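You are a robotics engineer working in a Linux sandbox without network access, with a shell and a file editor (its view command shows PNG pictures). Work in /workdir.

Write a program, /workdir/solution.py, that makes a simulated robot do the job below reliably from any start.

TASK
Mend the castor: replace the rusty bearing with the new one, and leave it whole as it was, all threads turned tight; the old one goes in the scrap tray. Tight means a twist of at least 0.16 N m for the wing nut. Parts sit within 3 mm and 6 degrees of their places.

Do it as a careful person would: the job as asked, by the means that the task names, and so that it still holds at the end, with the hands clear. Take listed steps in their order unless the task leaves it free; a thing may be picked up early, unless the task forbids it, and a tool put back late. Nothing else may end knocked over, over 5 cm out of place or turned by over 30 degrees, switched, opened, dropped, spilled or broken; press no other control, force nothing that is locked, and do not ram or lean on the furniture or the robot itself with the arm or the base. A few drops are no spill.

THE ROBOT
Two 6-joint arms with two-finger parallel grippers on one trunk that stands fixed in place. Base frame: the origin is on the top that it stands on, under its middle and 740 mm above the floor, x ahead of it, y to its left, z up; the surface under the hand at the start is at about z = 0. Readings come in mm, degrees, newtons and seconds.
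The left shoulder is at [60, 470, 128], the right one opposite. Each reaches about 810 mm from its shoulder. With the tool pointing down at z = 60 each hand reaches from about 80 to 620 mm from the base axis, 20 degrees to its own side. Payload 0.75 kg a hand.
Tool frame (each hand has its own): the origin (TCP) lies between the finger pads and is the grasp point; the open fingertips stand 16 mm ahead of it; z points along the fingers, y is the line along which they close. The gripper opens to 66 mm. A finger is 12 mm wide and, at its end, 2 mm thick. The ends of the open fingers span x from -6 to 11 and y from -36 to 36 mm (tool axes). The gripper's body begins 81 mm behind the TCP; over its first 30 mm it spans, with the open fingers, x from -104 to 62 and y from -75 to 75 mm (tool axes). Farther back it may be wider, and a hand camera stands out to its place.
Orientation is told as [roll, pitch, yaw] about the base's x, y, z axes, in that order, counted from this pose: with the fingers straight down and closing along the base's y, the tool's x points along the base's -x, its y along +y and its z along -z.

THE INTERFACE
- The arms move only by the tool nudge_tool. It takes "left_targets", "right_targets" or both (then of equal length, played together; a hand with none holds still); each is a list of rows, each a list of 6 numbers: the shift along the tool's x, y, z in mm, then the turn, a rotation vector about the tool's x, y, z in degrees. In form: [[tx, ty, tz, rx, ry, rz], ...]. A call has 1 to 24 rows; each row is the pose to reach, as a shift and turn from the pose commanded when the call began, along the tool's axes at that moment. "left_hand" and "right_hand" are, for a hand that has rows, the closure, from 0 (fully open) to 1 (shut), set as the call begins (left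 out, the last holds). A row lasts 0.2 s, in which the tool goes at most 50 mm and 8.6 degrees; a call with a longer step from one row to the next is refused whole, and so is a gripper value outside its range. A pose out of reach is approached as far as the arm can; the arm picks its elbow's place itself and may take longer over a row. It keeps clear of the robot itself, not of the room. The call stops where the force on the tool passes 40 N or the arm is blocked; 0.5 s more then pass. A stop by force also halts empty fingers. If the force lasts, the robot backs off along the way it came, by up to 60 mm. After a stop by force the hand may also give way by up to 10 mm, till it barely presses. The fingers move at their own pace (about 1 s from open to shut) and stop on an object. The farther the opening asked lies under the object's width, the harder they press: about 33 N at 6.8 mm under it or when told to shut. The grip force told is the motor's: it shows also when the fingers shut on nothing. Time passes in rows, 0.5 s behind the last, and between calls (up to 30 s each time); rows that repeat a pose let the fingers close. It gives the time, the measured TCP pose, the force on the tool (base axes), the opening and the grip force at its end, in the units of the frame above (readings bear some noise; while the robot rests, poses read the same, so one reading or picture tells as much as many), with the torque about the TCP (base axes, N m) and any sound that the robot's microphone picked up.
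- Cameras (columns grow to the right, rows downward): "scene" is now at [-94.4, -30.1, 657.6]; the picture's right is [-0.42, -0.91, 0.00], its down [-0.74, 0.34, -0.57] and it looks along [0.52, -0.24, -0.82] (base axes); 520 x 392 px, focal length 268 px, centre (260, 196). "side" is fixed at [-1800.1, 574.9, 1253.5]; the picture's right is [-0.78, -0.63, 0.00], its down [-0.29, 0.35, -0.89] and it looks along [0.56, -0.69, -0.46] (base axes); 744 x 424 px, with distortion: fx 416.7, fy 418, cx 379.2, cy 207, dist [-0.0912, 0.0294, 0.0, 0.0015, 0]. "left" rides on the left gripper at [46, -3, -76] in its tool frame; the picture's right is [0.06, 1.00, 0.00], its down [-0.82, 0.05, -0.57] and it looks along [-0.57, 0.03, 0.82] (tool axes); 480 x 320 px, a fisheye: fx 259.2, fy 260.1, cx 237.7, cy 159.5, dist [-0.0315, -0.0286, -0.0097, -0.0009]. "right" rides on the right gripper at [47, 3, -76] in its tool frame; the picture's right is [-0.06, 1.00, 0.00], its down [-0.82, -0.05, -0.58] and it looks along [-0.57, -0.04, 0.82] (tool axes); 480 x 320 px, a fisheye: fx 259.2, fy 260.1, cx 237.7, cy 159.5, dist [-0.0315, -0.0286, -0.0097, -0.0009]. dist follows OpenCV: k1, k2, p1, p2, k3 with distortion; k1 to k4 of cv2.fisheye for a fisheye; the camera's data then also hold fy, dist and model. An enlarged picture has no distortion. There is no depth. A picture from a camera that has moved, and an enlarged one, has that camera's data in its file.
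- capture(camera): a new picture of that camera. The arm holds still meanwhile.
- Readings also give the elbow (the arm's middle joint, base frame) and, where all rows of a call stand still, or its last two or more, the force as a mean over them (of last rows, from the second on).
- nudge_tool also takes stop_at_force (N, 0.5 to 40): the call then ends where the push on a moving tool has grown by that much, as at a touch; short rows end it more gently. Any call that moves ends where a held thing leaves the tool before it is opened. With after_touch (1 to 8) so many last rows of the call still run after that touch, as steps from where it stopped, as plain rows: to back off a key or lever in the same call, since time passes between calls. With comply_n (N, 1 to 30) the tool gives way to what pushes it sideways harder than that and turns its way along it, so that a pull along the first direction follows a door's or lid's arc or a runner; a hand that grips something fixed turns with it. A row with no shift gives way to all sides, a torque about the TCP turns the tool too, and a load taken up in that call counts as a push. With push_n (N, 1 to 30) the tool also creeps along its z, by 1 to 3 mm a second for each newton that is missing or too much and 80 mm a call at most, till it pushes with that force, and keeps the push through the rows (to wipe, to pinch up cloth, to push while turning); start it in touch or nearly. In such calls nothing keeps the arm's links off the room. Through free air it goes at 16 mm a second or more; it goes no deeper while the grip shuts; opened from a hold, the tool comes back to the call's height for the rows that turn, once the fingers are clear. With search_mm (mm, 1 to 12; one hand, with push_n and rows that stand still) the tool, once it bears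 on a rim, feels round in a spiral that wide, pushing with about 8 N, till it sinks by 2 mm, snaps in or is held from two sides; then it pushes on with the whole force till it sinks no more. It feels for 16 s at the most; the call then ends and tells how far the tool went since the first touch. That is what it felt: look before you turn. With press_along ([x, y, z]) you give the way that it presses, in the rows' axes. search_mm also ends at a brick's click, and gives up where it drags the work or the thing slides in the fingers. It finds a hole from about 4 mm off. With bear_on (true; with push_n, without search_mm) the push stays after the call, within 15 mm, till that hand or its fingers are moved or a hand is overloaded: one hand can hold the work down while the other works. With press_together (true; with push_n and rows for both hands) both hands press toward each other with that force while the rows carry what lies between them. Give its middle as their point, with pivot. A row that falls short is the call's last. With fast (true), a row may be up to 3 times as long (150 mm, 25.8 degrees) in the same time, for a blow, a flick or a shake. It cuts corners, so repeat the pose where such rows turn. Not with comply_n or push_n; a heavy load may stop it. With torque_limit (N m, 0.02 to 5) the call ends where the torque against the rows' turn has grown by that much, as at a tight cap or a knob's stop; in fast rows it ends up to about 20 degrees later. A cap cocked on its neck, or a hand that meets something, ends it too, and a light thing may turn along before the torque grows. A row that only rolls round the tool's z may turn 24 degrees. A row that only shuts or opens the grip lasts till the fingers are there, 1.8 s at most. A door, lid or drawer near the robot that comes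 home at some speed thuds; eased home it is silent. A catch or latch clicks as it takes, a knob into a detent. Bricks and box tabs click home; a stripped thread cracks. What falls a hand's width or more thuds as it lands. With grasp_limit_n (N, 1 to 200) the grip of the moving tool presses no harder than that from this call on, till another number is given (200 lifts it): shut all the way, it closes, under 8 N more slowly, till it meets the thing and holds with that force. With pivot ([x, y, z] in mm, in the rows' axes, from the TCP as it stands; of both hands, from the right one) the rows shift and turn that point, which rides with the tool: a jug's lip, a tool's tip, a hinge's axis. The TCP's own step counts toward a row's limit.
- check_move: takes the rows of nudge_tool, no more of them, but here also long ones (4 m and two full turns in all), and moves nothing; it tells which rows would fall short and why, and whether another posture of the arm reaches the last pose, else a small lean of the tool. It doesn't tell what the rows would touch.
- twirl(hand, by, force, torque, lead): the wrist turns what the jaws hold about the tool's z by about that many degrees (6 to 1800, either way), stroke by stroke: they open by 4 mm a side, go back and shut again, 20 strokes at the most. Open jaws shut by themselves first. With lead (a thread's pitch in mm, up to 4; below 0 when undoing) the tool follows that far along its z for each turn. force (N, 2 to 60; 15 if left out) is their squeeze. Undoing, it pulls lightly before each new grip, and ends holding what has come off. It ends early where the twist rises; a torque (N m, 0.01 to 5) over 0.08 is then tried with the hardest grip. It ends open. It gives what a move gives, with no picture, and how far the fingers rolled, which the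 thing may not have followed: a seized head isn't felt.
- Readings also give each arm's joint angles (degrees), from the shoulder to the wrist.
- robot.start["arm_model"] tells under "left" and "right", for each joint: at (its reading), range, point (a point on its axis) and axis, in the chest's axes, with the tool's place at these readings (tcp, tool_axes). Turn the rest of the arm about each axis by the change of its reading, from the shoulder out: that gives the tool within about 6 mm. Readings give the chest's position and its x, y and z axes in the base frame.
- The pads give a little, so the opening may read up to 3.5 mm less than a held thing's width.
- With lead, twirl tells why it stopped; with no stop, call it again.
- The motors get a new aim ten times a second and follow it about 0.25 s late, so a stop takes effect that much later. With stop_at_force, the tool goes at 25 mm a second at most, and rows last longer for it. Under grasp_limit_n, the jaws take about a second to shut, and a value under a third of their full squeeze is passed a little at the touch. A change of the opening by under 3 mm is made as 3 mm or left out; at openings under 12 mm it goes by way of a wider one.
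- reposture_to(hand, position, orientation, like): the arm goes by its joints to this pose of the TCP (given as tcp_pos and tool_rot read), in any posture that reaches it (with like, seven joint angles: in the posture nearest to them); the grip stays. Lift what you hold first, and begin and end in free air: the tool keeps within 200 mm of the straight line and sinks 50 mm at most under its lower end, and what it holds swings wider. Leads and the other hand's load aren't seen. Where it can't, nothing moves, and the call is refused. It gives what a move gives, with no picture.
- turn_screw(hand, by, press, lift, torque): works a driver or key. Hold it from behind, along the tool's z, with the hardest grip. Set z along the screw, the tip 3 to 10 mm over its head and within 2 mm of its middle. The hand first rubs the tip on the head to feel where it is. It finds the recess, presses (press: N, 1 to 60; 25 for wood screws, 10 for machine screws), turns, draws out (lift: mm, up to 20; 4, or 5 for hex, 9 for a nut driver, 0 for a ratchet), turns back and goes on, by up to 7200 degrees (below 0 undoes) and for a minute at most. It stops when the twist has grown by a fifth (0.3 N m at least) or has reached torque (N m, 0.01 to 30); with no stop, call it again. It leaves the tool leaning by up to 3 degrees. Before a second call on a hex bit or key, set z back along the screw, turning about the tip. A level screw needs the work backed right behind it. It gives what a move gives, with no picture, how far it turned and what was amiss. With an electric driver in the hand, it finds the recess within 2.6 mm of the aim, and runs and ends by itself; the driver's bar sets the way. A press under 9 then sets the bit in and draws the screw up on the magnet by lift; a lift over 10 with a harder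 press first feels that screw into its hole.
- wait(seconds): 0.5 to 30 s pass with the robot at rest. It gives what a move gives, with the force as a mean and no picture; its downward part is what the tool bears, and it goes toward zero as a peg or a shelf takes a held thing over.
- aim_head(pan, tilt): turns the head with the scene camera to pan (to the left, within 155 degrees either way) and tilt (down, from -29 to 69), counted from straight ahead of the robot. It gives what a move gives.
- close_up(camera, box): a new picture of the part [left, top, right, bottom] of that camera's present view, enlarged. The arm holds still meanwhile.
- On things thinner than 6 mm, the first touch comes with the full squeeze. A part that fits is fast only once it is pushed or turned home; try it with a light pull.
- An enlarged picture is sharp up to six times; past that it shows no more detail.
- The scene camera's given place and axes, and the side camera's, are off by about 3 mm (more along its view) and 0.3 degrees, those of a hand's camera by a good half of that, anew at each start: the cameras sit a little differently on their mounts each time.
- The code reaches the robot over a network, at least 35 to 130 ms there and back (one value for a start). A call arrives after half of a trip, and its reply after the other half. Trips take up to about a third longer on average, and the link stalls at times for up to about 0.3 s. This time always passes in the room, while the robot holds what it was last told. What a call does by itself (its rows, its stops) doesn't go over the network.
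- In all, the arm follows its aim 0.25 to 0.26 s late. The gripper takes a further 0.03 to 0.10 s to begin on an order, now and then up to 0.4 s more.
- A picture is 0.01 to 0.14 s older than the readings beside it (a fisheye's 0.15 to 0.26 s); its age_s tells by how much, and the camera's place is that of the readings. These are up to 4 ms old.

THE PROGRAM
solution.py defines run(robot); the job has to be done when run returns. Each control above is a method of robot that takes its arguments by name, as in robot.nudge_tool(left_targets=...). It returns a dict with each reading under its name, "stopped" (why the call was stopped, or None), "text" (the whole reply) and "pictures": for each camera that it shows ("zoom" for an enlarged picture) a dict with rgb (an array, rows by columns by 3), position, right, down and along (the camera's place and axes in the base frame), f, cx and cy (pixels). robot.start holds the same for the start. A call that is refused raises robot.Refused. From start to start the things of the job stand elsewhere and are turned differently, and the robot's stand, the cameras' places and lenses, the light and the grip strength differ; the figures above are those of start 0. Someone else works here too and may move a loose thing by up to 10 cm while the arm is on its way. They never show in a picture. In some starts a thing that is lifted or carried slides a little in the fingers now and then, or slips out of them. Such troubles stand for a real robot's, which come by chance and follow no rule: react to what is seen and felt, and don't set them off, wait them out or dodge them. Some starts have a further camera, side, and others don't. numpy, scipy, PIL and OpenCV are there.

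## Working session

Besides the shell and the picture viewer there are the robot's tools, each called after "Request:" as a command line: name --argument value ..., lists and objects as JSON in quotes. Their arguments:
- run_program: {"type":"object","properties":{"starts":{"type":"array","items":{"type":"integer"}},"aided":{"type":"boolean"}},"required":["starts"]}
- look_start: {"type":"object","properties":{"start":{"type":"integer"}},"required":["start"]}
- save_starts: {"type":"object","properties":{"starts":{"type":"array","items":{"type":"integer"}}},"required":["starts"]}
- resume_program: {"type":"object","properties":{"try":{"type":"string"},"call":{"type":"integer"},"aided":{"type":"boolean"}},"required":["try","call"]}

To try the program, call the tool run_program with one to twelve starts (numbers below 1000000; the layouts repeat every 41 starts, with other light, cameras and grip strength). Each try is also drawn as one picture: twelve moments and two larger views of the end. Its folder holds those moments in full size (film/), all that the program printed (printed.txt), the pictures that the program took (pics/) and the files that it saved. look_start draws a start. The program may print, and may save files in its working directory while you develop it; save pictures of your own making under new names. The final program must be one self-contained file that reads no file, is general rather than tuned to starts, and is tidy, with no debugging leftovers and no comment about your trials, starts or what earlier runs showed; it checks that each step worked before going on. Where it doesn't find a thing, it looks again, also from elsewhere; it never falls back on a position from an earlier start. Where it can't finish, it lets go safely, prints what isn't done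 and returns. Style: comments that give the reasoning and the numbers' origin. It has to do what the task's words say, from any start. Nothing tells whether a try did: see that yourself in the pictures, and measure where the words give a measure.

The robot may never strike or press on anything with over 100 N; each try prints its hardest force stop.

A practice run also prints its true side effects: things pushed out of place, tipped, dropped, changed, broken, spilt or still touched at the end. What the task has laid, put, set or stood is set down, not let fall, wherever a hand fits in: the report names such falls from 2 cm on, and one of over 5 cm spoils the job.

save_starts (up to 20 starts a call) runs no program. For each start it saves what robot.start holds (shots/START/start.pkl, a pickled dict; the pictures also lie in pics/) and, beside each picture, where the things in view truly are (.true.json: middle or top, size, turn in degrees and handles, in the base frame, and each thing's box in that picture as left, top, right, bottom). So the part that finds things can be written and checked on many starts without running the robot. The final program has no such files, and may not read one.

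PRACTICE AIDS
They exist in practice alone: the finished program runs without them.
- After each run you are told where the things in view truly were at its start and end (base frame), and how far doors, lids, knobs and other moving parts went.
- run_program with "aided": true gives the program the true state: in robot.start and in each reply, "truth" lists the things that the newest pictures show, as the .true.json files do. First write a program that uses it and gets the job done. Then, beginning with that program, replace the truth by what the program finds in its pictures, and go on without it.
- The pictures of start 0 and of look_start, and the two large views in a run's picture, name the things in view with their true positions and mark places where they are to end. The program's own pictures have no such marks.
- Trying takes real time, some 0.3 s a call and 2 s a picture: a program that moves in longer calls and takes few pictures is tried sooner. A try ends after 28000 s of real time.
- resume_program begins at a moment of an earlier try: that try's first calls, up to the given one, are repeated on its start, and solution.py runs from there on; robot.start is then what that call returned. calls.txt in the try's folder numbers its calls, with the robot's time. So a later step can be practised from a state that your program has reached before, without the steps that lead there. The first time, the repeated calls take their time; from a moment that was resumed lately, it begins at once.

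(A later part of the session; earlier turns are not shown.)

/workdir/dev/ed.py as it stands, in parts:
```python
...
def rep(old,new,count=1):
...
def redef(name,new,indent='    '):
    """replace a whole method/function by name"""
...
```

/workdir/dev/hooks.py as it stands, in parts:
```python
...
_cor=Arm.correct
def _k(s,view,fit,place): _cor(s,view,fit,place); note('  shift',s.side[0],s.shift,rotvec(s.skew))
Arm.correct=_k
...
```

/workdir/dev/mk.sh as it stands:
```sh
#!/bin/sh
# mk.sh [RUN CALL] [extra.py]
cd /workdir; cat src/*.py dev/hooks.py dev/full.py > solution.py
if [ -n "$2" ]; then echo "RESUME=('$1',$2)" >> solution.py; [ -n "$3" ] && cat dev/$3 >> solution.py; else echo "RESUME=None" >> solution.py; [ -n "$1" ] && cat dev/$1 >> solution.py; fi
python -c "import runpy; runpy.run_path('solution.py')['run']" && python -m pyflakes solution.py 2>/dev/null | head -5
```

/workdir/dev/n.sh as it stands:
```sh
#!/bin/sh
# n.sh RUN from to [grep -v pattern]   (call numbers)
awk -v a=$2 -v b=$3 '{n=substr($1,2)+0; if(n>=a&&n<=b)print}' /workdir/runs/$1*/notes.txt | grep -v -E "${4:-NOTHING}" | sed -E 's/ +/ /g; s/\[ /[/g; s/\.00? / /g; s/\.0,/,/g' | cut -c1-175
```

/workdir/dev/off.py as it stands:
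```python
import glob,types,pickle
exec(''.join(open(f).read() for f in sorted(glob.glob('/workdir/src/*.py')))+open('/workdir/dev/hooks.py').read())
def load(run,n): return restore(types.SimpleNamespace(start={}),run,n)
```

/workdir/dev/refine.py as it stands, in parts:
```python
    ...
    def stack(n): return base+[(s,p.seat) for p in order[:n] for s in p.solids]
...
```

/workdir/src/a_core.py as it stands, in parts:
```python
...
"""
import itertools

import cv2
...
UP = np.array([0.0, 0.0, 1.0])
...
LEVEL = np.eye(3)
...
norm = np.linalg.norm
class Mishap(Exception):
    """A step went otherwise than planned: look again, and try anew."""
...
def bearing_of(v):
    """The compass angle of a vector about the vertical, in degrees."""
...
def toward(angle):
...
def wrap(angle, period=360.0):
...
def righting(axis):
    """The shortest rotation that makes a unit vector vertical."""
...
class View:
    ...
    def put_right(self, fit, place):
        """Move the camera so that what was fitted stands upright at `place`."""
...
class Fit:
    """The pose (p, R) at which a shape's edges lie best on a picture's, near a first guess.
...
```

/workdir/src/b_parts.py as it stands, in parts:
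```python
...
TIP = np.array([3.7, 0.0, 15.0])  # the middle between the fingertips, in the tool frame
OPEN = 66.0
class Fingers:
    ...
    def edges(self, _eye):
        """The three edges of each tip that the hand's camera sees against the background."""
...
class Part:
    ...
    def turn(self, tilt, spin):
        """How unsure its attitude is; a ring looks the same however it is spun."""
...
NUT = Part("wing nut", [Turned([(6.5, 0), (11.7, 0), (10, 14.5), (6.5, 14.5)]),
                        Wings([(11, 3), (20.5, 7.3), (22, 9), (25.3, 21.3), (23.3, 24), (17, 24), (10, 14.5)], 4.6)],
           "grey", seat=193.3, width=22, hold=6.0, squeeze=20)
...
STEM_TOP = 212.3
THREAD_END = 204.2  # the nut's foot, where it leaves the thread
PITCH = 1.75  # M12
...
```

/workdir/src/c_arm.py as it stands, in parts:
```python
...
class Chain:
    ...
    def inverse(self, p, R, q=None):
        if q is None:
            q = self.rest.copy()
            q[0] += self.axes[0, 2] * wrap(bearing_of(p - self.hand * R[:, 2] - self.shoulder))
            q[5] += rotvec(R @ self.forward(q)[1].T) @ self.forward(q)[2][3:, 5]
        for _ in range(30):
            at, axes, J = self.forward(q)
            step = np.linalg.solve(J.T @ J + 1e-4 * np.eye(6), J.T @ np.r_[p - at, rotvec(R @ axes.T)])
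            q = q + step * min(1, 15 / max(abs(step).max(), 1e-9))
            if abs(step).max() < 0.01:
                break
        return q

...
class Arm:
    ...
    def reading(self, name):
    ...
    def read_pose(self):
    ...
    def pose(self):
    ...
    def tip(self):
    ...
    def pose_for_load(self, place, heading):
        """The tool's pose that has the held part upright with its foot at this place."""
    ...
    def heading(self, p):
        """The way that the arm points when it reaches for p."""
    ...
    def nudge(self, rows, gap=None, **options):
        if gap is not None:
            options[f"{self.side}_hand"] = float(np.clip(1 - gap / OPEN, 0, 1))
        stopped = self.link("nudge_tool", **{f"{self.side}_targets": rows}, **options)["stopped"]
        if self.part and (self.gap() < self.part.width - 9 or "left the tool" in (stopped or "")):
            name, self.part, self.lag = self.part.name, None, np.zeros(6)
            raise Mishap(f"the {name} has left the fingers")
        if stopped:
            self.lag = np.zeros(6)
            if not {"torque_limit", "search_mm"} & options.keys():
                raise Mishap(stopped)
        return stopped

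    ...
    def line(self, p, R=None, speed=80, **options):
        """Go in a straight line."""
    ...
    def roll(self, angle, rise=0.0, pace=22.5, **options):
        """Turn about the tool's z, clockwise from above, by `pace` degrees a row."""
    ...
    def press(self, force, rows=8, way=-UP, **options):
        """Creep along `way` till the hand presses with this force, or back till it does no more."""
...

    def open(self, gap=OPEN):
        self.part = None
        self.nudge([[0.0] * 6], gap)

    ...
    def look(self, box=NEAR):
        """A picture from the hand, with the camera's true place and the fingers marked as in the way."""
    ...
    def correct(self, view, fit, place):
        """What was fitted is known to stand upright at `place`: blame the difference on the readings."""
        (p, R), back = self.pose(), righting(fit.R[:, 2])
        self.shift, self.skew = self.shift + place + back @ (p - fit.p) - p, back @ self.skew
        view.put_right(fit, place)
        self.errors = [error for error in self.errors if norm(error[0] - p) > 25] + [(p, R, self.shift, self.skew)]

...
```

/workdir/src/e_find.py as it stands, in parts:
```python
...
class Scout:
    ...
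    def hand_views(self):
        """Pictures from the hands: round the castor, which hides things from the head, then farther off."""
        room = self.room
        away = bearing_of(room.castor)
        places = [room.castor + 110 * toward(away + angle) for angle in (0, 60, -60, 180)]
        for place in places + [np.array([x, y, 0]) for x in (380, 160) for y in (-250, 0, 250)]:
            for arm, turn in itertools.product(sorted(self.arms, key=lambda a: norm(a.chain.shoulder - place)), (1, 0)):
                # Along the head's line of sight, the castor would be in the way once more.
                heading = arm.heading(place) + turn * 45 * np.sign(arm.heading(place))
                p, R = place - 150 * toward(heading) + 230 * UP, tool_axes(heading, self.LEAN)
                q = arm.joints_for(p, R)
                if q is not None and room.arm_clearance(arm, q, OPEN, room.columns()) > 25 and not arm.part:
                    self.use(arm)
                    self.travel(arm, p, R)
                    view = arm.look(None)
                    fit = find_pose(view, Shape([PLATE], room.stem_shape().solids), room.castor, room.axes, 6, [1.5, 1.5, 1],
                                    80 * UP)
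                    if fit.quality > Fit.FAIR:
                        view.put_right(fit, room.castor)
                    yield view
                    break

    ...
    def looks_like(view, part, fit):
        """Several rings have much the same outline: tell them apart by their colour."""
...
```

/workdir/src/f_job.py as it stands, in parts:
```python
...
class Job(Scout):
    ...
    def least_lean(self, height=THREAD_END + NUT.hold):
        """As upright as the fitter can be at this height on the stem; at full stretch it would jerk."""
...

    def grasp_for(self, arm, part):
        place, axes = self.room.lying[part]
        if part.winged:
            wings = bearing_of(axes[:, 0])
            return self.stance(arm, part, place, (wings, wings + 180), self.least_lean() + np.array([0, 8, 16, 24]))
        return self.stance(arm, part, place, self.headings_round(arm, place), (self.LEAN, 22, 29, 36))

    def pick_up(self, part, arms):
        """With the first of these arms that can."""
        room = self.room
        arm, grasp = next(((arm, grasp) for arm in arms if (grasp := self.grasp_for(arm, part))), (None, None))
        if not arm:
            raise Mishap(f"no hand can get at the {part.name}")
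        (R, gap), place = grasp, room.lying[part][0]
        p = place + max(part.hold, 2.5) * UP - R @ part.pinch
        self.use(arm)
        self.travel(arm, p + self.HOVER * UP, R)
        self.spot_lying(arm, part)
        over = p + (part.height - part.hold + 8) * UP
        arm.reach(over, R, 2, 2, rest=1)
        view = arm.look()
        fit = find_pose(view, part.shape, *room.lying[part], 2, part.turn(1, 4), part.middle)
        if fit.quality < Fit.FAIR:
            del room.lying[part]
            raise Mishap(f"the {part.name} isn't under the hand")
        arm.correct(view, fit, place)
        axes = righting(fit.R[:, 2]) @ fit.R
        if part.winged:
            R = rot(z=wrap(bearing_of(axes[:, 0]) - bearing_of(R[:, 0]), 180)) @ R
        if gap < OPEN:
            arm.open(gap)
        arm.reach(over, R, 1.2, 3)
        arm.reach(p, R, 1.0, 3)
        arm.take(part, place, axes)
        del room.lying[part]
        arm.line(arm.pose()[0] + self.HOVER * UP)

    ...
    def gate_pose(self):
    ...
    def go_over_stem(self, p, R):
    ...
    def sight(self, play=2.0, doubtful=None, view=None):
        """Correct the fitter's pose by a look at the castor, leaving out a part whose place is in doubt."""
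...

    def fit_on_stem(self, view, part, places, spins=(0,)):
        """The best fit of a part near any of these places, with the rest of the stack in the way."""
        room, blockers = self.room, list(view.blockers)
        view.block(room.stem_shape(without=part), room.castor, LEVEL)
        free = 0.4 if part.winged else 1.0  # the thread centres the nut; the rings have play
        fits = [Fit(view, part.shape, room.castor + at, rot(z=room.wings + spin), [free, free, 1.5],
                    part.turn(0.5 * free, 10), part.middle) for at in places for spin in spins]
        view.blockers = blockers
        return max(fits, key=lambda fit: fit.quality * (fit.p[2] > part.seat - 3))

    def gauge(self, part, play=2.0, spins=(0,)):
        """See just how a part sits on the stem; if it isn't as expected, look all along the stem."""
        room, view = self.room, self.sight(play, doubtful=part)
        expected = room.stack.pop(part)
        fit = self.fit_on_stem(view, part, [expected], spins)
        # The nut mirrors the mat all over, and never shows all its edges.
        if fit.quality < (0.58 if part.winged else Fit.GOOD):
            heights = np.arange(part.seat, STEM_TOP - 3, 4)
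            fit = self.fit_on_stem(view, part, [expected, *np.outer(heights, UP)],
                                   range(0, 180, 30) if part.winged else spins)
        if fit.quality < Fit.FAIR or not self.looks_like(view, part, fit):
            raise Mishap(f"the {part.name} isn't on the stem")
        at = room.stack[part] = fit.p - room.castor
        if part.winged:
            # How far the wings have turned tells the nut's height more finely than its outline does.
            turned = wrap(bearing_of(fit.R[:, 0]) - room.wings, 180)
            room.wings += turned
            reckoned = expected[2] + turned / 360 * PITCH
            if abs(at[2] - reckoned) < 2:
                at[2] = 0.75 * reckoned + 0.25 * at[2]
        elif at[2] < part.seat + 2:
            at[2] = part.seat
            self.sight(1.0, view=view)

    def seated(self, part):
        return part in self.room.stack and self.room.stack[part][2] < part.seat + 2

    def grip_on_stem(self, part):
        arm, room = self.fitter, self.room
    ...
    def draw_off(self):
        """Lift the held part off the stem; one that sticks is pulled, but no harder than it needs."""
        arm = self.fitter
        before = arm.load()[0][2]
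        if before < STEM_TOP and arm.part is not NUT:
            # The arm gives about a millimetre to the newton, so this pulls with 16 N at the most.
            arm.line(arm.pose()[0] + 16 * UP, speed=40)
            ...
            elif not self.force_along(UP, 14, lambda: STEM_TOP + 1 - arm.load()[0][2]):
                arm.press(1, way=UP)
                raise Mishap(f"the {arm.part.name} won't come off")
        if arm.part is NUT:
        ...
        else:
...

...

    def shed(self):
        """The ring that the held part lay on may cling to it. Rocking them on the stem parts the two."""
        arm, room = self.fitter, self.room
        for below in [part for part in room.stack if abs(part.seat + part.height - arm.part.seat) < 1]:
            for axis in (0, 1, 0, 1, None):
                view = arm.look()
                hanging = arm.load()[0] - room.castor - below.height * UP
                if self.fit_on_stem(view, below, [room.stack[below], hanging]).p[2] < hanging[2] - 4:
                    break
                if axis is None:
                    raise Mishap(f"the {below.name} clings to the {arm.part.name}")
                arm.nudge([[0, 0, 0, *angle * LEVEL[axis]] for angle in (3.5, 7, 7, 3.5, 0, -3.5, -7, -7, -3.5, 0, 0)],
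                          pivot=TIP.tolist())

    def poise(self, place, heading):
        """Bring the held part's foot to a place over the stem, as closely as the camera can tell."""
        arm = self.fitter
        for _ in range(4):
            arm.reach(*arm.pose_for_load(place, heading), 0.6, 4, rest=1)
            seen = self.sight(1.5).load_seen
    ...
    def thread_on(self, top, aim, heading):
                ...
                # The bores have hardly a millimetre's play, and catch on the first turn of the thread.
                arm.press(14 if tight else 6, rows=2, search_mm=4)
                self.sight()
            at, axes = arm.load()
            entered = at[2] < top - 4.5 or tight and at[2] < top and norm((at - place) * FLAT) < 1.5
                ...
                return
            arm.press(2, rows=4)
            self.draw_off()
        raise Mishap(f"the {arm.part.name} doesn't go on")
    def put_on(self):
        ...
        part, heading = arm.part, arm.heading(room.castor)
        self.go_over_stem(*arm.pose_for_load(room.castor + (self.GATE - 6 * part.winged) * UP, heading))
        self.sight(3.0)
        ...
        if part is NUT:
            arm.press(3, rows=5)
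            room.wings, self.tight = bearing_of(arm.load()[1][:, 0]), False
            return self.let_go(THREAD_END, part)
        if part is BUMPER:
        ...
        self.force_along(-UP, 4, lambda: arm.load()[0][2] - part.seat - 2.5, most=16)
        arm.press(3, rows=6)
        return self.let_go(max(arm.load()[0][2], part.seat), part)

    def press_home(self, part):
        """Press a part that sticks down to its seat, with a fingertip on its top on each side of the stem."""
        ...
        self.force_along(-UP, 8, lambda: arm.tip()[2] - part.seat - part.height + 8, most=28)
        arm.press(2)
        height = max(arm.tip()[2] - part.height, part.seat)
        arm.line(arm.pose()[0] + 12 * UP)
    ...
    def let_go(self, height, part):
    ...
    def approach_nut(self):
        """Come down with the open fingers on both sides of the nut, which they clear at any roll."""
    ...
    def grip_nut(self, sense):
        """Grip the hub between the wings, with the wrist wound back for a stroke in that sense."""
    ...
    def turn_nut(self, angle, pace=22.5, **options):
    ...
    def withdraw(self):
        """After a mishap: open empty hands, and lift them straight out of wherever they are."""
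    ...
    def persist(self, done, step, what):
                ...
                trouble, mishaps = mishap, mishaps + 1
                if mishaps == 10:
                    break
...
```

```bash
cd /workdir; sed -i "s#open('/workdir/dev/hooks.py').read())#open('/workdir/dev/hooks.py').read()+open('/workdir/dev/full.py').read())#" dev/off.py; python /tmp/t.py
```

```text
[346.8  69.5   0. ] [424.8  89.8   0. ]
left -46.19214561145918
   -151  -9.5   -9.5    2.7x   3.4x   4.1x
   -136  -7.2   -2.5   -2.3   -2.0   -1.8 
   -121  -6.5   -6.4   -6.0   -5.4   -4.9 
   -106 -15.6   -7.0   -7.0   -7.0   -7.0 
    -91 -28.2  -18.9  -13.1   -8.1   -9.1 
    -76 -20.3  -23.4  -23.3  -18.5  -10.9 
    -61 -24.5  -29.3  -20.6  -27.2  -22.6 
    -46 -28.8  -21.3  -23.9  -27.0  -22.0 
    -31 -20.0  -25.9  -28.3  -26.9  -28.5 
    -16 -14.6  -17.8  -25.2  -27.6  -27.4 
     -1 -27.7  -28.8  -36.8  -34.3  -37.8 
     14 -32.3  -41.4  -55.1  -52.3  -42.8 
     29 -25.8  -33.8  -38.9  -38.1  -38.1 
     44 -18.9  -26.3  -32.9  -36.5  -39.7x
     59 -16.0  -25.3x -29.5x -25.4x -27.8x
right 56.90535804280677
    -48 -28.0x -20.8x -26.5x -25.5x -24.2x
    -33 -21.1x -26.6x -27.4x -26.2x -29.1x
    -18 -12.5x -17.8x -24.6x -25.1x -24.7x
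     -3 -25.8x -26.2x -34.3x -31.8x -37.0x
     12 -32.0x -41.4x -53.7x -51.0x -42.2x
     27 -26.6x -34.4x -41.5x -39.5x -38.1 
     42 -20.1x -27.8x -34.7x -38.8x -37.2 
     57 -13.7x -22.8x -29.6x -24.9x -25.3 
     72 -27.6x -23.3x -19.4x -26.5x -27.0 
     87 -22.3x -29.0x -24.0x -24.5x -27.3 
    102 -25.5x -20.0x -25.8x -20.5x -22.4x
    117 -26.7x -23.4x -14.5x  -8.2x -16.0x
    132 -18.3x -11.3x  -6.1x  -3.3x  -3.1x
    147  -9.4x  -5.7x   0.9x   1.6x   2.4x
    162  -7.2x   0.0x   5.6x   9.0x   9.4x
[141.2 138.3 135.  132.5 129.4 126.9 123.9 121.6 118.7 118.5 119.2]
```

```bash
cd /workdir; dev/n.sh 049_start31 0 24 'wing nut q|trim|shift' | cut -c1-165 | head -40
```

```text
[1] l swing<travel 11 tip [239.1 377.1 305.5] F [5. 0. 6.] Tz -0.05 gap 66 j7 0 
[2] r swing<travel 11 tip [238.5 -374.5 306.6] F [4. -1. 5.] Tz 0.11 gap 66 j7 0 
[5] fit 1 find_castor<take_stock Box q 0.80 moved [13.6 2.2 0.7 0.1 0.2 -1.2] p [346.8 69.5 0.7] tilt 0.2 yaw -90
[6] fit 2 find_tray<take_stock Box q 0.90 moved [0.6 -0.3 0. 0. -0. 0.4] p [288.1 -212.6 0. ] tilt 0 yaw -77
[7] l swing<travel 4 tip [241.2 374.9 302.5] F [-3. 2. -6.] Tz -0.05 gap 66 j7 0 
[8] l open<use 1 tip [241.2 374.9 302.6] F [-2. 3. -6.] Tz -0.02 gap 66 j7 0 
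[9] fit 3 calibrate<use Fingers q 1 moved [2.6 -3.1 -2.5 -0. 0. 0. ] p [243.6 371.8 315.5] tilt 165.4
[10] l swing<travel 16 tip [304.3 128.3 237.3] F [-4. 8. -5.] Tz -0.08 gap 66 j7 -0 
[11] fit 4 meet_castor<take_stock Turned q 0.78 moved [4.6 -5.8 0.8 1.8 -2.9 -0. ] p [367.1 73.5 1.1] tilt 3.4
[11] fit 4 meet_castor<take_stock Turned q 0.78 moved [0.1 -0.1 -0.2 0.2 -0.1 0. ] p [367.5 73.9 0.9] tilt 3.6
[12] l swing<travel 14 tip [452.6 236.8 210.6] F [-7. 3. -4.] Tz 0.10 gap 66 j7 -63 
[13] fit 5 hand_views<take_stock Box q 0.74 moved [-6. 8.9 -5.4 0.7 -0.4 0.1] p [341.5 79.5 -5.4] tilt 0.9 yaw -90
[14] fit 6 identify<search_view new bearing q 0.96 moved [-3.3 7. -7. 1.5 1. 0. ] p [424.1 84.7 -7. ] tilt 1.8 TRUE [436, 76, 5.0] 0 11 0
[14] fit 6 identify<search_view new bearing q 0.97 moved [-0. -0.3 -0.3 -0.1 0.1 0. ] p [424. 84.4 -7.4] tilt 1.8 TRUE [436, 76, 5.0] 0 11 0
[14] colour left new bearing True 0.45 -0.72 4.58 share 1.00
[14] == STEP wing nut stem -> aside t 18 cpu 3
[15] l swing<travel 7 tip [455.5 233.9 276.9] F [-13. 5. -7.] Tz -0.10 gap 66 j7 -61 
[16] l swing<travel 14 tip [350.5 68.9 242.7] F [7. -7. 4.] Tz -0.14 gap 66 j7 -0 
[17] fit 7 sight<gauge Turned q 0.78 moved [-1. 0.2 0.4 -0.1 0.1 -0. ] p [345.5 69.4 0.4] tilt 0.1
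[17] colour left wing nut True 0.19 0.14 4.72 share 1.00
[18] l line<reach 7 tip [345.8 72.5 197.6] F [-9. 13. -6.] Tz 0.09 gap 66 j7 -0 
[19] fit 8 sight<gauge Turned q 0.86 moved [-0.6 0.2 -0.6 -0.1 0. -0. ] p [346.2 69.3 -0.6] tilt 0.1
[19] colour left wing nut True 0.19 0.14 4.31 share 1.00
[20] l roll<grip_nut 2 tip [348.1 71.7 197.2] F [-5. 7. -3.] Tz 0.10 gap 66 j7 -35 
[22] l take<grip_nut 1 tip [346.3 72. 198.7] F [-4. 7. 1.] Tz 0.02 gap 22.10 j7 -35 
[23] l roll<turn_nut 6 tip [344.2 68.4 198.8] F [3. -2. 5.] Tz -0.20 gap 22.10 j7 87 
[24] l open<stroke 1 tip [345.1 66.3 198.6] F [5. -6. 5.] Tz -0.04 gap 65.70 j7 88 
```

```bash
cd /workdir/dev; cat > /tmp/e.py <<'E'
from ed import *
rep('''    def open(self, gap=OPEN):''','''    def relax(self):
        """Give way to whatever bends the arm, so that it doesn't spring aside when the fingers open."""
        self.nudge([[0.0] * 6] * 8, comply_n=1)

    def open(self, gap=OPEN):''')
redef('correct','''
    def correct(self, view, fit, place, keep=True):
        """What was fitted is known to stand upright at `place`: blame the difference on the readings."""
        (p, R), back = self.pose(), righting(fit.R[:, 2])
        self.shift, self.skew = self.shift + place + back @ (p - fit.p) - p, back @ self.skew
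        view.p, view.R = place + back @ (view.p - fit.p), back @ view.R
        if keep:
            self.errors = [error for error in self.errors if norm(error[0] - p) > 25] + [(p, R, self.shift, self.skew)]
''')
redef('put_right','')
rep("view.put_right(fit, room.castor)","arm.correct(view, fit, room.castor, keep=False)  # from so far off, it is only rough")
redef('unscrew','''
    def pull_nut(self):
        """Turn the wings into line with the hand, and try whether a light pull takes the nut off."""
        arm, room = self.fitter, self.room
        spin = self.grip_nut(-1)
        arm.roll(-spin)
        before = arm.tip()[2]
        arm.press(8, rows=4, way=UP)
        if arm.tip()[2] > before + 7:
            del room.stack[NUT]
            return True
        arm.relax()
        self.leave_nut(-1, spin)
        return False

    def unscrew(self):
        self.approach_nut()
        self.tight = False
        for _ in range(22):
            if self.room.stack[NUT][2] > THREAD_END - PITCH / 2 and self.pull_nut():
                return self.draw_off()
            self.stroke(-1)
        raise Mishap("the wing nut doesn't come off")
''')
redef('stroke','''
    def leave_nut(self, sense, spin):
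        """Let go of the nut, which was gripped at that roll of the wrist, and see where it has got to."""
        arm, room = self.fitter, self.room
        turned = self.spin() - spin
        arm.open()
        room.wings -= turned
        room.stack[NUT] = room.stack[NUT] - turned / 360 * PITCH * UP
        arm.roll(-sense * 88 - self.spin())
        self.gauge(NUT, spins=sense * np.array([0, 25, 50]))  # the fingers may slip till they bear on the wings

    def stroke(self, sense, **options):
        """Turn the nut by up to half a turn, clockwise for a sense of 1."""
        spin = self.grip_nut(sense)
        stopped = self.turn_nut(sense * 88 - spin, **options)
        self.leave_nut(sense, spin)
        return stopped
''')
rep('''        self.go_over_stem(*arm.pose_for_load(room.castor + (self.GATE - 6 * part.winged) * UP, heading))''',
'''        self.go_over_stem(*self.gate_pose() if part is NUT else arm.pose_for_load(room.castor + self.GATE * UP, heading))''')
redef('shed','''
    def shed(self):
        """The ring that the held part lay on may cling to it. Rocking them on the stem parts the two."""
        arm, room = self.fitter, self.room
        for below in [part for part in room.stack if abs(part.seat + part.height - arm.part.seat) < 1]:
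            for attempt in range(11):
                view, hanging = arm.look(), arm.load()[0] - room.castor - below.height * UP
                lying = self.fit_on_stem(view, below, [room.stack[below]]).quality
                if lying > min(Fit.GOOD, self.fit_on_stem(view, below, [hanging]).quality):
                    break
                if attempt == 10:
                    raise Mishap(f"the {below.name} clings to the {arm.part.name}")
                # Higher up the stem they can be tilted more, but the ring isn't to slide down far.
                if attempt > 1 and hanging[2] < below.seat + 32:
                    arm.line(arm.pose()[0] + 10 * UP, speed=40)
                angle = min(10 + 2 * attempt, 16) * LEVEL[attempt % 2]
                arm.nudge([[0, 0, 0, *angle * share] for share in (0.5, 1, 1, 0.5, 0, -0.5, -1, -1, -0.5, 0, 0)],
                          pivot=TIP.tolist())
''')
rep('''        arm, grasp = next(((arm, grasp) for arm in arms if (grasp := self.grasp_for(arm, part))), (None, None))
        if not arm:
            raise''','''        # Where it is tight, the margins may be eaten into: the soft arm comes to no harm by a touch.
        arm, grasp = next(((arm, grasp) for least in (1, -4) for arm in arms
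                           if (grasp := self.grasp_for(arm, part, least))), (None, None))
        if not arm:
            del room.lying[part]
            raise''')
rep("def grasp_for(self, arm, part):","def grasp_for(self, arm, part, least):")
rep("self.least_lean() + np.array([0, 8, 16, 24]))","self.least_lean() + np.arange(0, 25, 8), least)")
rep("(self.LEAN, 22, 29, 36))\n","(self.LEAN, 22, 29, 36), least)\n")
rep("if mishaps == 10:","if mishaps == 14:")
rep("for _ in range(30):\n            try:","for _ in range(40):\n            try:")
redef('gauge','''
    def gauge(self, part, play=2.0, spins=(0,)):
        """See just how a part sits on the stem; if it isn't as expected, look all along the stem."""
        room, view = self.room, self.fitter.look()
        # A ring that has stuck near the top may hide all the rest.
        with contextlib.suppress(Mishap):
            self.sight(play, part, view)
        expected = room.stack.pop(part)
        fit = self.fit_on_stem(view, part, [expected], spins)
        # The nut mirrors the mat all over, and never shows all its edges.
        if fit.quality < (0.58 if part.winged else Fit.GOOD):
            heights = np.arange(part.seat, STEM_TOP - 3, 4)
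            fit = self.fit_on_stem(view, part, [expected, *np.outer(heights, UP)],
                                   range(0, 180, 30) if part.winged else spins, cocked=0 if part.winged else 6)
        if fit.quality < Fit.FAIR or not self.looks_like(view, part, fit):
            raise Mishap(f"the {part.name} isn't on the stem")
        at = room.stack[part] = fit.p - room.castor
        if part.winged:
            # How far the wings have turned tells the nut's height more finely than its outline does.
            turned = wrap(bearing_of(fit.R[:, 0]) - room.wings, 180)
            room.wings += turned
            reckoned = expected[2] + turned / 360 * PITCH
            if abs(at[2] - reckoned) < 2:
                at[2] = 0.75 * reckoned + 0.25 * at[2]
        elif at[2] < part.seat + 2:
            at[2] = part.seat
            self.sight(1.0, view=view)
''')
rep("def fit_on_stem(self, view, part, places, spins=(0,)):","def fit_on_stem(self, view, part, places, spins=(0,), cocked=0):")
rep("part.turn(0.5 * free, 10), part.middle) for at","part.turn(0.5 * free + cocked, 10), part.middle) for at")
rep("import itertools\n","import contextlib\nimport itertools\n")
E
PYTHONPATH=. python /tmp/e.py; sed -i 's/def _k(s,view,fit,place): _cor(s,view,fit,place)/def _k(s,view,fit,place,**k): _cor(s,view,fit,place,**k)/' hooks.py
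cat > x_seek.py <<'E'
def main(J):
    arm,room=J.fitter,J.room; part=arm.part; heading=arm.heading(room.castor); top=STEM_TOP
    J.go_over_stem(*arm.pose_for_load(room.castor+J.GATE*UP,heading)); J.sight(3.0)
    rng=np.random.default_rng(1)
    def show(w):
        arm.look(); t=TRUTH[part.name]; print('  %-8s'%w,'t %.0f'%J.link.state['clock'],arm.load()[0]-room.castor if arm.part else '',arm.tip(),'F',arm.reading('contact_force').round(0),'true',t['centre'],t['foot_top_z'][0],t['tilt'])
    for i,(off,w) in enumerate([(1.3,0),(0,4),(1.3,2)]):
        aim=off*toward(rng.uniform(0,360)); place=room.castor+aim; print(off,w)
        try:
            J.poise(place+(top+6)*UP,heading)
            arm.line(*arm.pose_for_load(place+(top-10)*UP,heading),speed=20); show('line')
            if w: arm.press(14,rows=2,search_mm=w); show('seek')
            arm.relax(); show('relax')
            for f in (10,16): arm.press(f,rows=8,comply_n=1); show('pc%d'%f)
            arm.relax(); show('relax')
            if i<2: J.draw_off(); show('off')
        except Mishap as m:
            print('mishap',m); 
            if not arm.part: break
            J.withdraw()
    h=arm.load()[0][2]; arm.open(); show('open'); J.let_go(h,part); show('letgo')
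    J.press_home(part); show('home')
E
./mk.sh 049_start10 413 x_seek.py
```

```text
(no output)
```

Request:
resume_program --try "049_start10" --call 413 --aided true

```text
start 10: the program ran to its end; ended at 784 s after 89 calls; force stops 0; side effects: none; picture: runs/051_start10/film.png
truly, at the start (base frame, mm): new bearing middle [243.0, 62.0, 5.0], turned -71.0 degrees; top race middle [350.0, 70.0, 141.0], turned -90.0 degrees; dust cover middle [350.0, 70.0, 151.0], turned -90.0 degrees; red bumper middle [350.0, 70.0, 168.0], turned -90.0 degrees; thick washer middle [350.0, 70.0, 190.0], turned -90.0 degrees; wing nut middle [350.0, 70.0, 206.0], turned -90.0 degrees; rusty bearing middle [350.0, 70.0, 133.0], turned -90.0 degrees; castor scrap top [311.0, -158.0, 4.0], turned 107.0 degrees; green pump head middle [277.0, -660.0, 14.0], turned -90.0 degrees; pump spring middle [410.0, -705.0, 34.0], turned -90.0 degrees; leaflet middle [555.0, -249.0, 133.0], turned -85.0 degrees; screw collar middle [290.0, -745.0, 14.0], turned -90.0 degrees; draining block middle [410.0, -735.0, 20.0], turned -90.0 degrees; pump plunger middle [410.0, -760.0, 41.0], turned -90.0 degrees; scrap tray middle [311.0, -158.0, 14.0], turned 107.0 degrees
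truly, at the end (base frame, mm): new bearing middle [350.0, 70.0, 133.0], turned -75.0 degrees; top race middle [137.0, 14.0, 4.0], turned -155.0 degrees; dust cover middle [390.0, 298.0, 6.0], turned -64.0 degrees; steel sleeve middle [137.0, 135.0, 15.0], turned -101.0 degrees; red bumper middle [240.0, 195.0, 11.0], turned -93.0 degrees; thick washer middle [453.0, 240.0, 3.0], turned -71.0 degrees; wing nut middle [346.0, 211.0, 12.0], turned -45.0 degrees; rusty bearing middle [304.0, -161.0, 9.0], turned -158.0 degrees; castor scrap top [305.0, -156.0, 4.0], turned 106.0 degrees; scrap tray middle [305.0, -156.0, 14.0], turned 106.0 degrees; leaflet middle [555.0, -249.0, 133.0], turned -85.0 degrees; green pump head middle [277.0, -660.0, 14.0], turned -90.0 degrees; valve ball middle [410.0, -650.0, 44.0], turned -90.0 degrees
0.1 212.1] [351.5  69.8 214.8] F [ 6. -9.  9.] true [346.0, 70.0, 217.0] 211.0 1
  relax    t 657 [ -3.7  -0.1 212.1] [351.5  69.7 214.8] F [ 5. -7.  7.] true [346.0, 70.0, 217.0] 211.0 1
  pc10     t 659 [ -3.5  -0.3 212. ] [351.6  69.7 214.7] F [ 2. -5. 14.] true [346.0, 70.0, 216.0] 210.0 3
  pc16     t 661 [ -3.1  -0.7 211.6] [352.   69.2 214.3] F [ 0. -1. 21.] true [346.0, 70.0, 216.0] 209.0 4
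  relax    t 664 [ -2.8  -0.8 211.6] [352.3  68.6 214.1] F [-0. -1. 20.] true [347.0, 70.0, 216.0] 209.0 5
  off      t 667 [ -3.5   1.6 239.3] [351.7  71.2 241.6] F [-9. 11. -8.] true [346.0, 72.0, 244.0] 238.0 1
0 4
  line     t 675 [  0.7  -1.1 210.1] [355.9  68.5 212.1] F [ 3. -3. 13.] true [351.0, 69.0, 214.0] 210.0 1
   [442] stopped: stopped in row 2 (left hand): it sank and bears again, or is held from two sides; the commanded pose is now the measured one
  seek     t 685 [  0.8  -0.9 206.8] [356.   67.7 208.6] F [-0.  2. -3.] true [351.0, 70.0, 211.0] 206.0 1
  relax    t 688 [  0.9  -1.  206.7] [356.   67.7 208.6] F [-1.  2. -2.] true [351.0, 70.0, 211.0] 206.0 0
  pc10     t 690 [  0.6  -1.  206.8] [356.   67.7 208.4] F [-5.  7.  8.] true [350.0, 70.0, 211.0] 206.0 1
  pc16     t 692 [  0.6  -0.9 206.6] [356.2  67.7 208.2] F [-2.  3. 22.] true [350.0, 70.0, 211.0] 206.0 1
  relax    t 695 [  0.6  -0.9 206.4] [356.3  68.2 208.2] F [-1.  4. 20.] true [351.0, 70.0, 211.0] 206.0 1
  off      t 701 [  2.5  -2.6 236.2] [358.1  66.2 238. ] F [  9. -13.   5.] true [353.0, 68.0, 241.0] 235.0 3
1.3 2
  line     t 709 [  0.7  -0.  209.4] [356.4  69.3 211.3] F [ 6. -6.  9.] true [351.0, 70.0, 214.0] 208.0 2
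  seek     t 727 [  0.8  -0.5 203.7] [356.5  68.3 205.6] F [-2.  0. 15.] true [350.0, 70.0, 208.0] 202.0 3
  relax    t 729 [  0.8  -0.5 203.6] [356.5  68.3 205.6] F [-4.  3. 15.] true [350.0, 70.0, 208.0] 202.0 3
  pc10     t 731 [  0.8  -0.5 203.6] [356.5  68.3 205.6] F [-4.  1. 17.] true [350.0, 70.0, 208.0] 202.0 3
  pc16     t 734 [  0.9  -0.8 203.6] [356.5  68.2 205.5] F [-4.  1. 21.] true [350.0, 70.0, 208.0] 202.0 3
  relax    t 736 [  0.9  -0.7 203.6] [356.5  68.3 205.5] F [-4.  2. 20.] true [350.0, 70.0, 208.0] 202.0 3
  open     t 737  [362.2  72.6 186.2] F [ 1. -2.  4.] true [350.0, 70.0, 208.0] 202.0 3
  letgo    t 740  [361.3  74.4 210.7] F [-6.  8. -5.] true [350.0, 70.0, 208.0] 202.0 3
  home     t 783  [350.5  71.8 159.2] F [-9. 13. -5.] true [350.0, 70.0, 133.0] 128.0 0
left [('new bearing', 'on the castor')] calls 502 pics 29 real 195 cpu 5
```

```bash
cd /workdir/dev; cat > /tmp/e.py <<'E'
from ed import *
redef('relax','''
    def relax(self):
        """Sink to a touch. That stop unbends the arm, which would else spring aside when the fingers open."""
        self.nudge([[*(-8 * UP @ self.read_pose()[1]), 0, 0, 0]], stop_at_force=1)
''')
rep('''{"torque_limit", "search_mm"}''','''{"torque_limit", "search_mm", "stop_at_force"}''')
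rep('''                arm.press(14 if tight else 6, rows=2, search_mm=4)
''','''                arm.press(14 if tight else 6, rows=2, search_mm=4)
                arm.relax()
''')
rep('''            arm.press(2, rows=4)
            self.draw_off()''','''            self.draw_off()''')
rep('''        arm.press(3, rows=6)
        return self.let_go''','''        arm.press(3, rows=6)
        arm.relax()
        return self.let_go''')
rep('''        arm.press(2)
        height =''','''        arm.relax()
        height =''')
rep('''            arm.press(3, rows=5)
''','''            arm.press(3, rows=5)
            arm.relax()
''')
rep('''                arm.press(1, way=UP)
''','''                arm.relax()
''')
E
PYTHONPATH=. python /tmp/e.py; sed -i "s/    if o.get('stopped'): print(.*/    if o.get('stopped'): note('STOP',o['stopped'])/" hooks.py; grep -n "stopped" hooks.py; ./mk.sh 049_start10 413
```

```text
16:    if o.get('stopped'): note('STOP',o['stopped'])
```

Request:
resume_program --try "049_start10" --call 413 --aided true

```text
start 10: the program ran to its end; ended at 2172 s after 922 calls; force stops 0; side effects: none; picture: runs/052_start10/film.png
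truly, at the start (base frame, mm): new bearing middle [243.0, 62.0, 5.0], turned -71.0 degrees; top race middle [350.0, 70.0, 141.0], turned -90.0 degrees; dust cover middle [350.0, 70.0, 151.0], turned -90.0 degrees; red bumper middle [350.0, 70.0, 168.0], turned -90.0 degrees; thick washer middle [350.0, 70.0, 190.0], turned -90.0 degrees; wing nut middle [350.0, 70.0, 206.0], turned -90.0 degrees; rusty bearing middle [350.0, 70.0, 133.0], turned -90.0 degrees; castor scrap top [311.0, -158.0, 4.0], turned 107.0 degrees; green pump head middle [277.0, -660.0, 14.0], turned -90.0 degrees; pump spring middle [410.0, -705.0, 34.0], turned -90.0 degrees; leaflet middle [555.0, -249.0, 133.0], turned -85.0 degrees; screw collar middle [290.0, -745.0, 14.0], turned -90.0 degrees; draining block middle [410.0, -735.0, 20.0], turned -90.0 degrees; pump plunger middle [410.0, -760.0, 41.0], turned -90.0 degrees; scrap tray middle [311.0, -158.0, 14.0], turned 107.0 degrees
truly, at the end (base frame, mm): new bearing middle [350.0, 69.0, 133.0], turned -74.0 degrees; top race middle [349.0, 71.0, 141.0], turned -89.0 degrees; dust cover middle [349.0, 71.0, 151.0], turned -89.0 degrees; steel sleeve middle [349.0, 70.0, 172.0], turned -77.0 degrees; red bumper middle [349.0, 70.0, 168.0], turned -89.0 degrees; thick washer middle [349.0, 70.0, 190.0], turned -93.0 degrees; wing nut middle [293.0, 184.0, 10.0], turned -54.0 degrees; rusty bearing middle [304.0, -161.0, 9.0], turned -158.0 degrees; castor scrap top [305.0, -156.0, 4.0], turned 106.0 degrees; rupee tile middle [235.0, 515.0, 29.0], turned -90.0 degrees; letter o tile middle [320.0, 515.0, 29.0], turned -90.0 degrees; letter y tile middle [235.0, 585.0, 29.0], turned -90.0 degrees; figure nine tile middle [320.0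, 585.0, 29.0], turned -90.0 degrees; tile stand middle [320.0, 585.0, 8.0], turned -90.0 degrees; figure one tile middle [405.0, 585.0, 29.0], turned -90.0 degrees; letter p tile middle [235.0, 655.0, 29.0], turned -90.0 degrees
Putting the steel sleeve on the castor: the steel sleeve has been moved
Putting the wing nut on the castor: the wing nut has left the fingers
Putting the wing nut on the castor: the wing nut isn't on the stem
Putting the wing nut on the castor: the wing nut isn't on the stem
Putting the wing nut on the castor: the wing nut isn't on the stem
Putting the wing nut on the castor: the wing nut isn't on the stem
Putting the wing nut on the castor: the wing nut isn't on the stem
Putting the wing nut on the castor: the wing nut isn't on the stem
Putting the wing nut on the castor: the wing nut isn't on the stem
Putting the wing nut on the castor: the wing nut isn't on the stem
Putting the wing nut on the castor: the wing nut isn't on the stem
Putting the wing nut on the castor: the wing nut isn't on the stem
Putting the wing nut on the castor: the wing nut isn't on the stem
Putting the wing nut on the castor: the wing nut isn't on the stem
Putting the wing nut on the castor: the wing nut isn't on the stem
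Traceback (most recent call last):
  File "solution.py", line 1863, in run
    main(J)
    ~~~~^^^
  File "solution.py", line 1867, in main
    def main(J): J.mend()
                 ~~~~~~^^
  File "solution.py", line 1767, in mend
    self.persist(lambda: self.is_done(part, goal), lambda: self.advance(part, goal), f"Putting the {part.name} {goal}")
    ~~~~~~~~~~~~^^^^^^^^^^^^^^^^^^^^^^^^^^^^^^^^^^^^^^^^^^^^^^^^^^^^^^^^^^^^^^^^^^^^^^^^^^^^^^^^^^^^^^^^^^^^^^^^^^^^^^^
  File "solution.py", line 1755, in persist
    raise Impasse(f"{what}: {trouble or 'it gets no further'}")
<run_path>.Impasse: Putting the wing nut on the castor: the wing nut isn't on the stem
left [('wing nut', 'on the castor')] calls 1335 pics 508 real 1647 cpu 304
```

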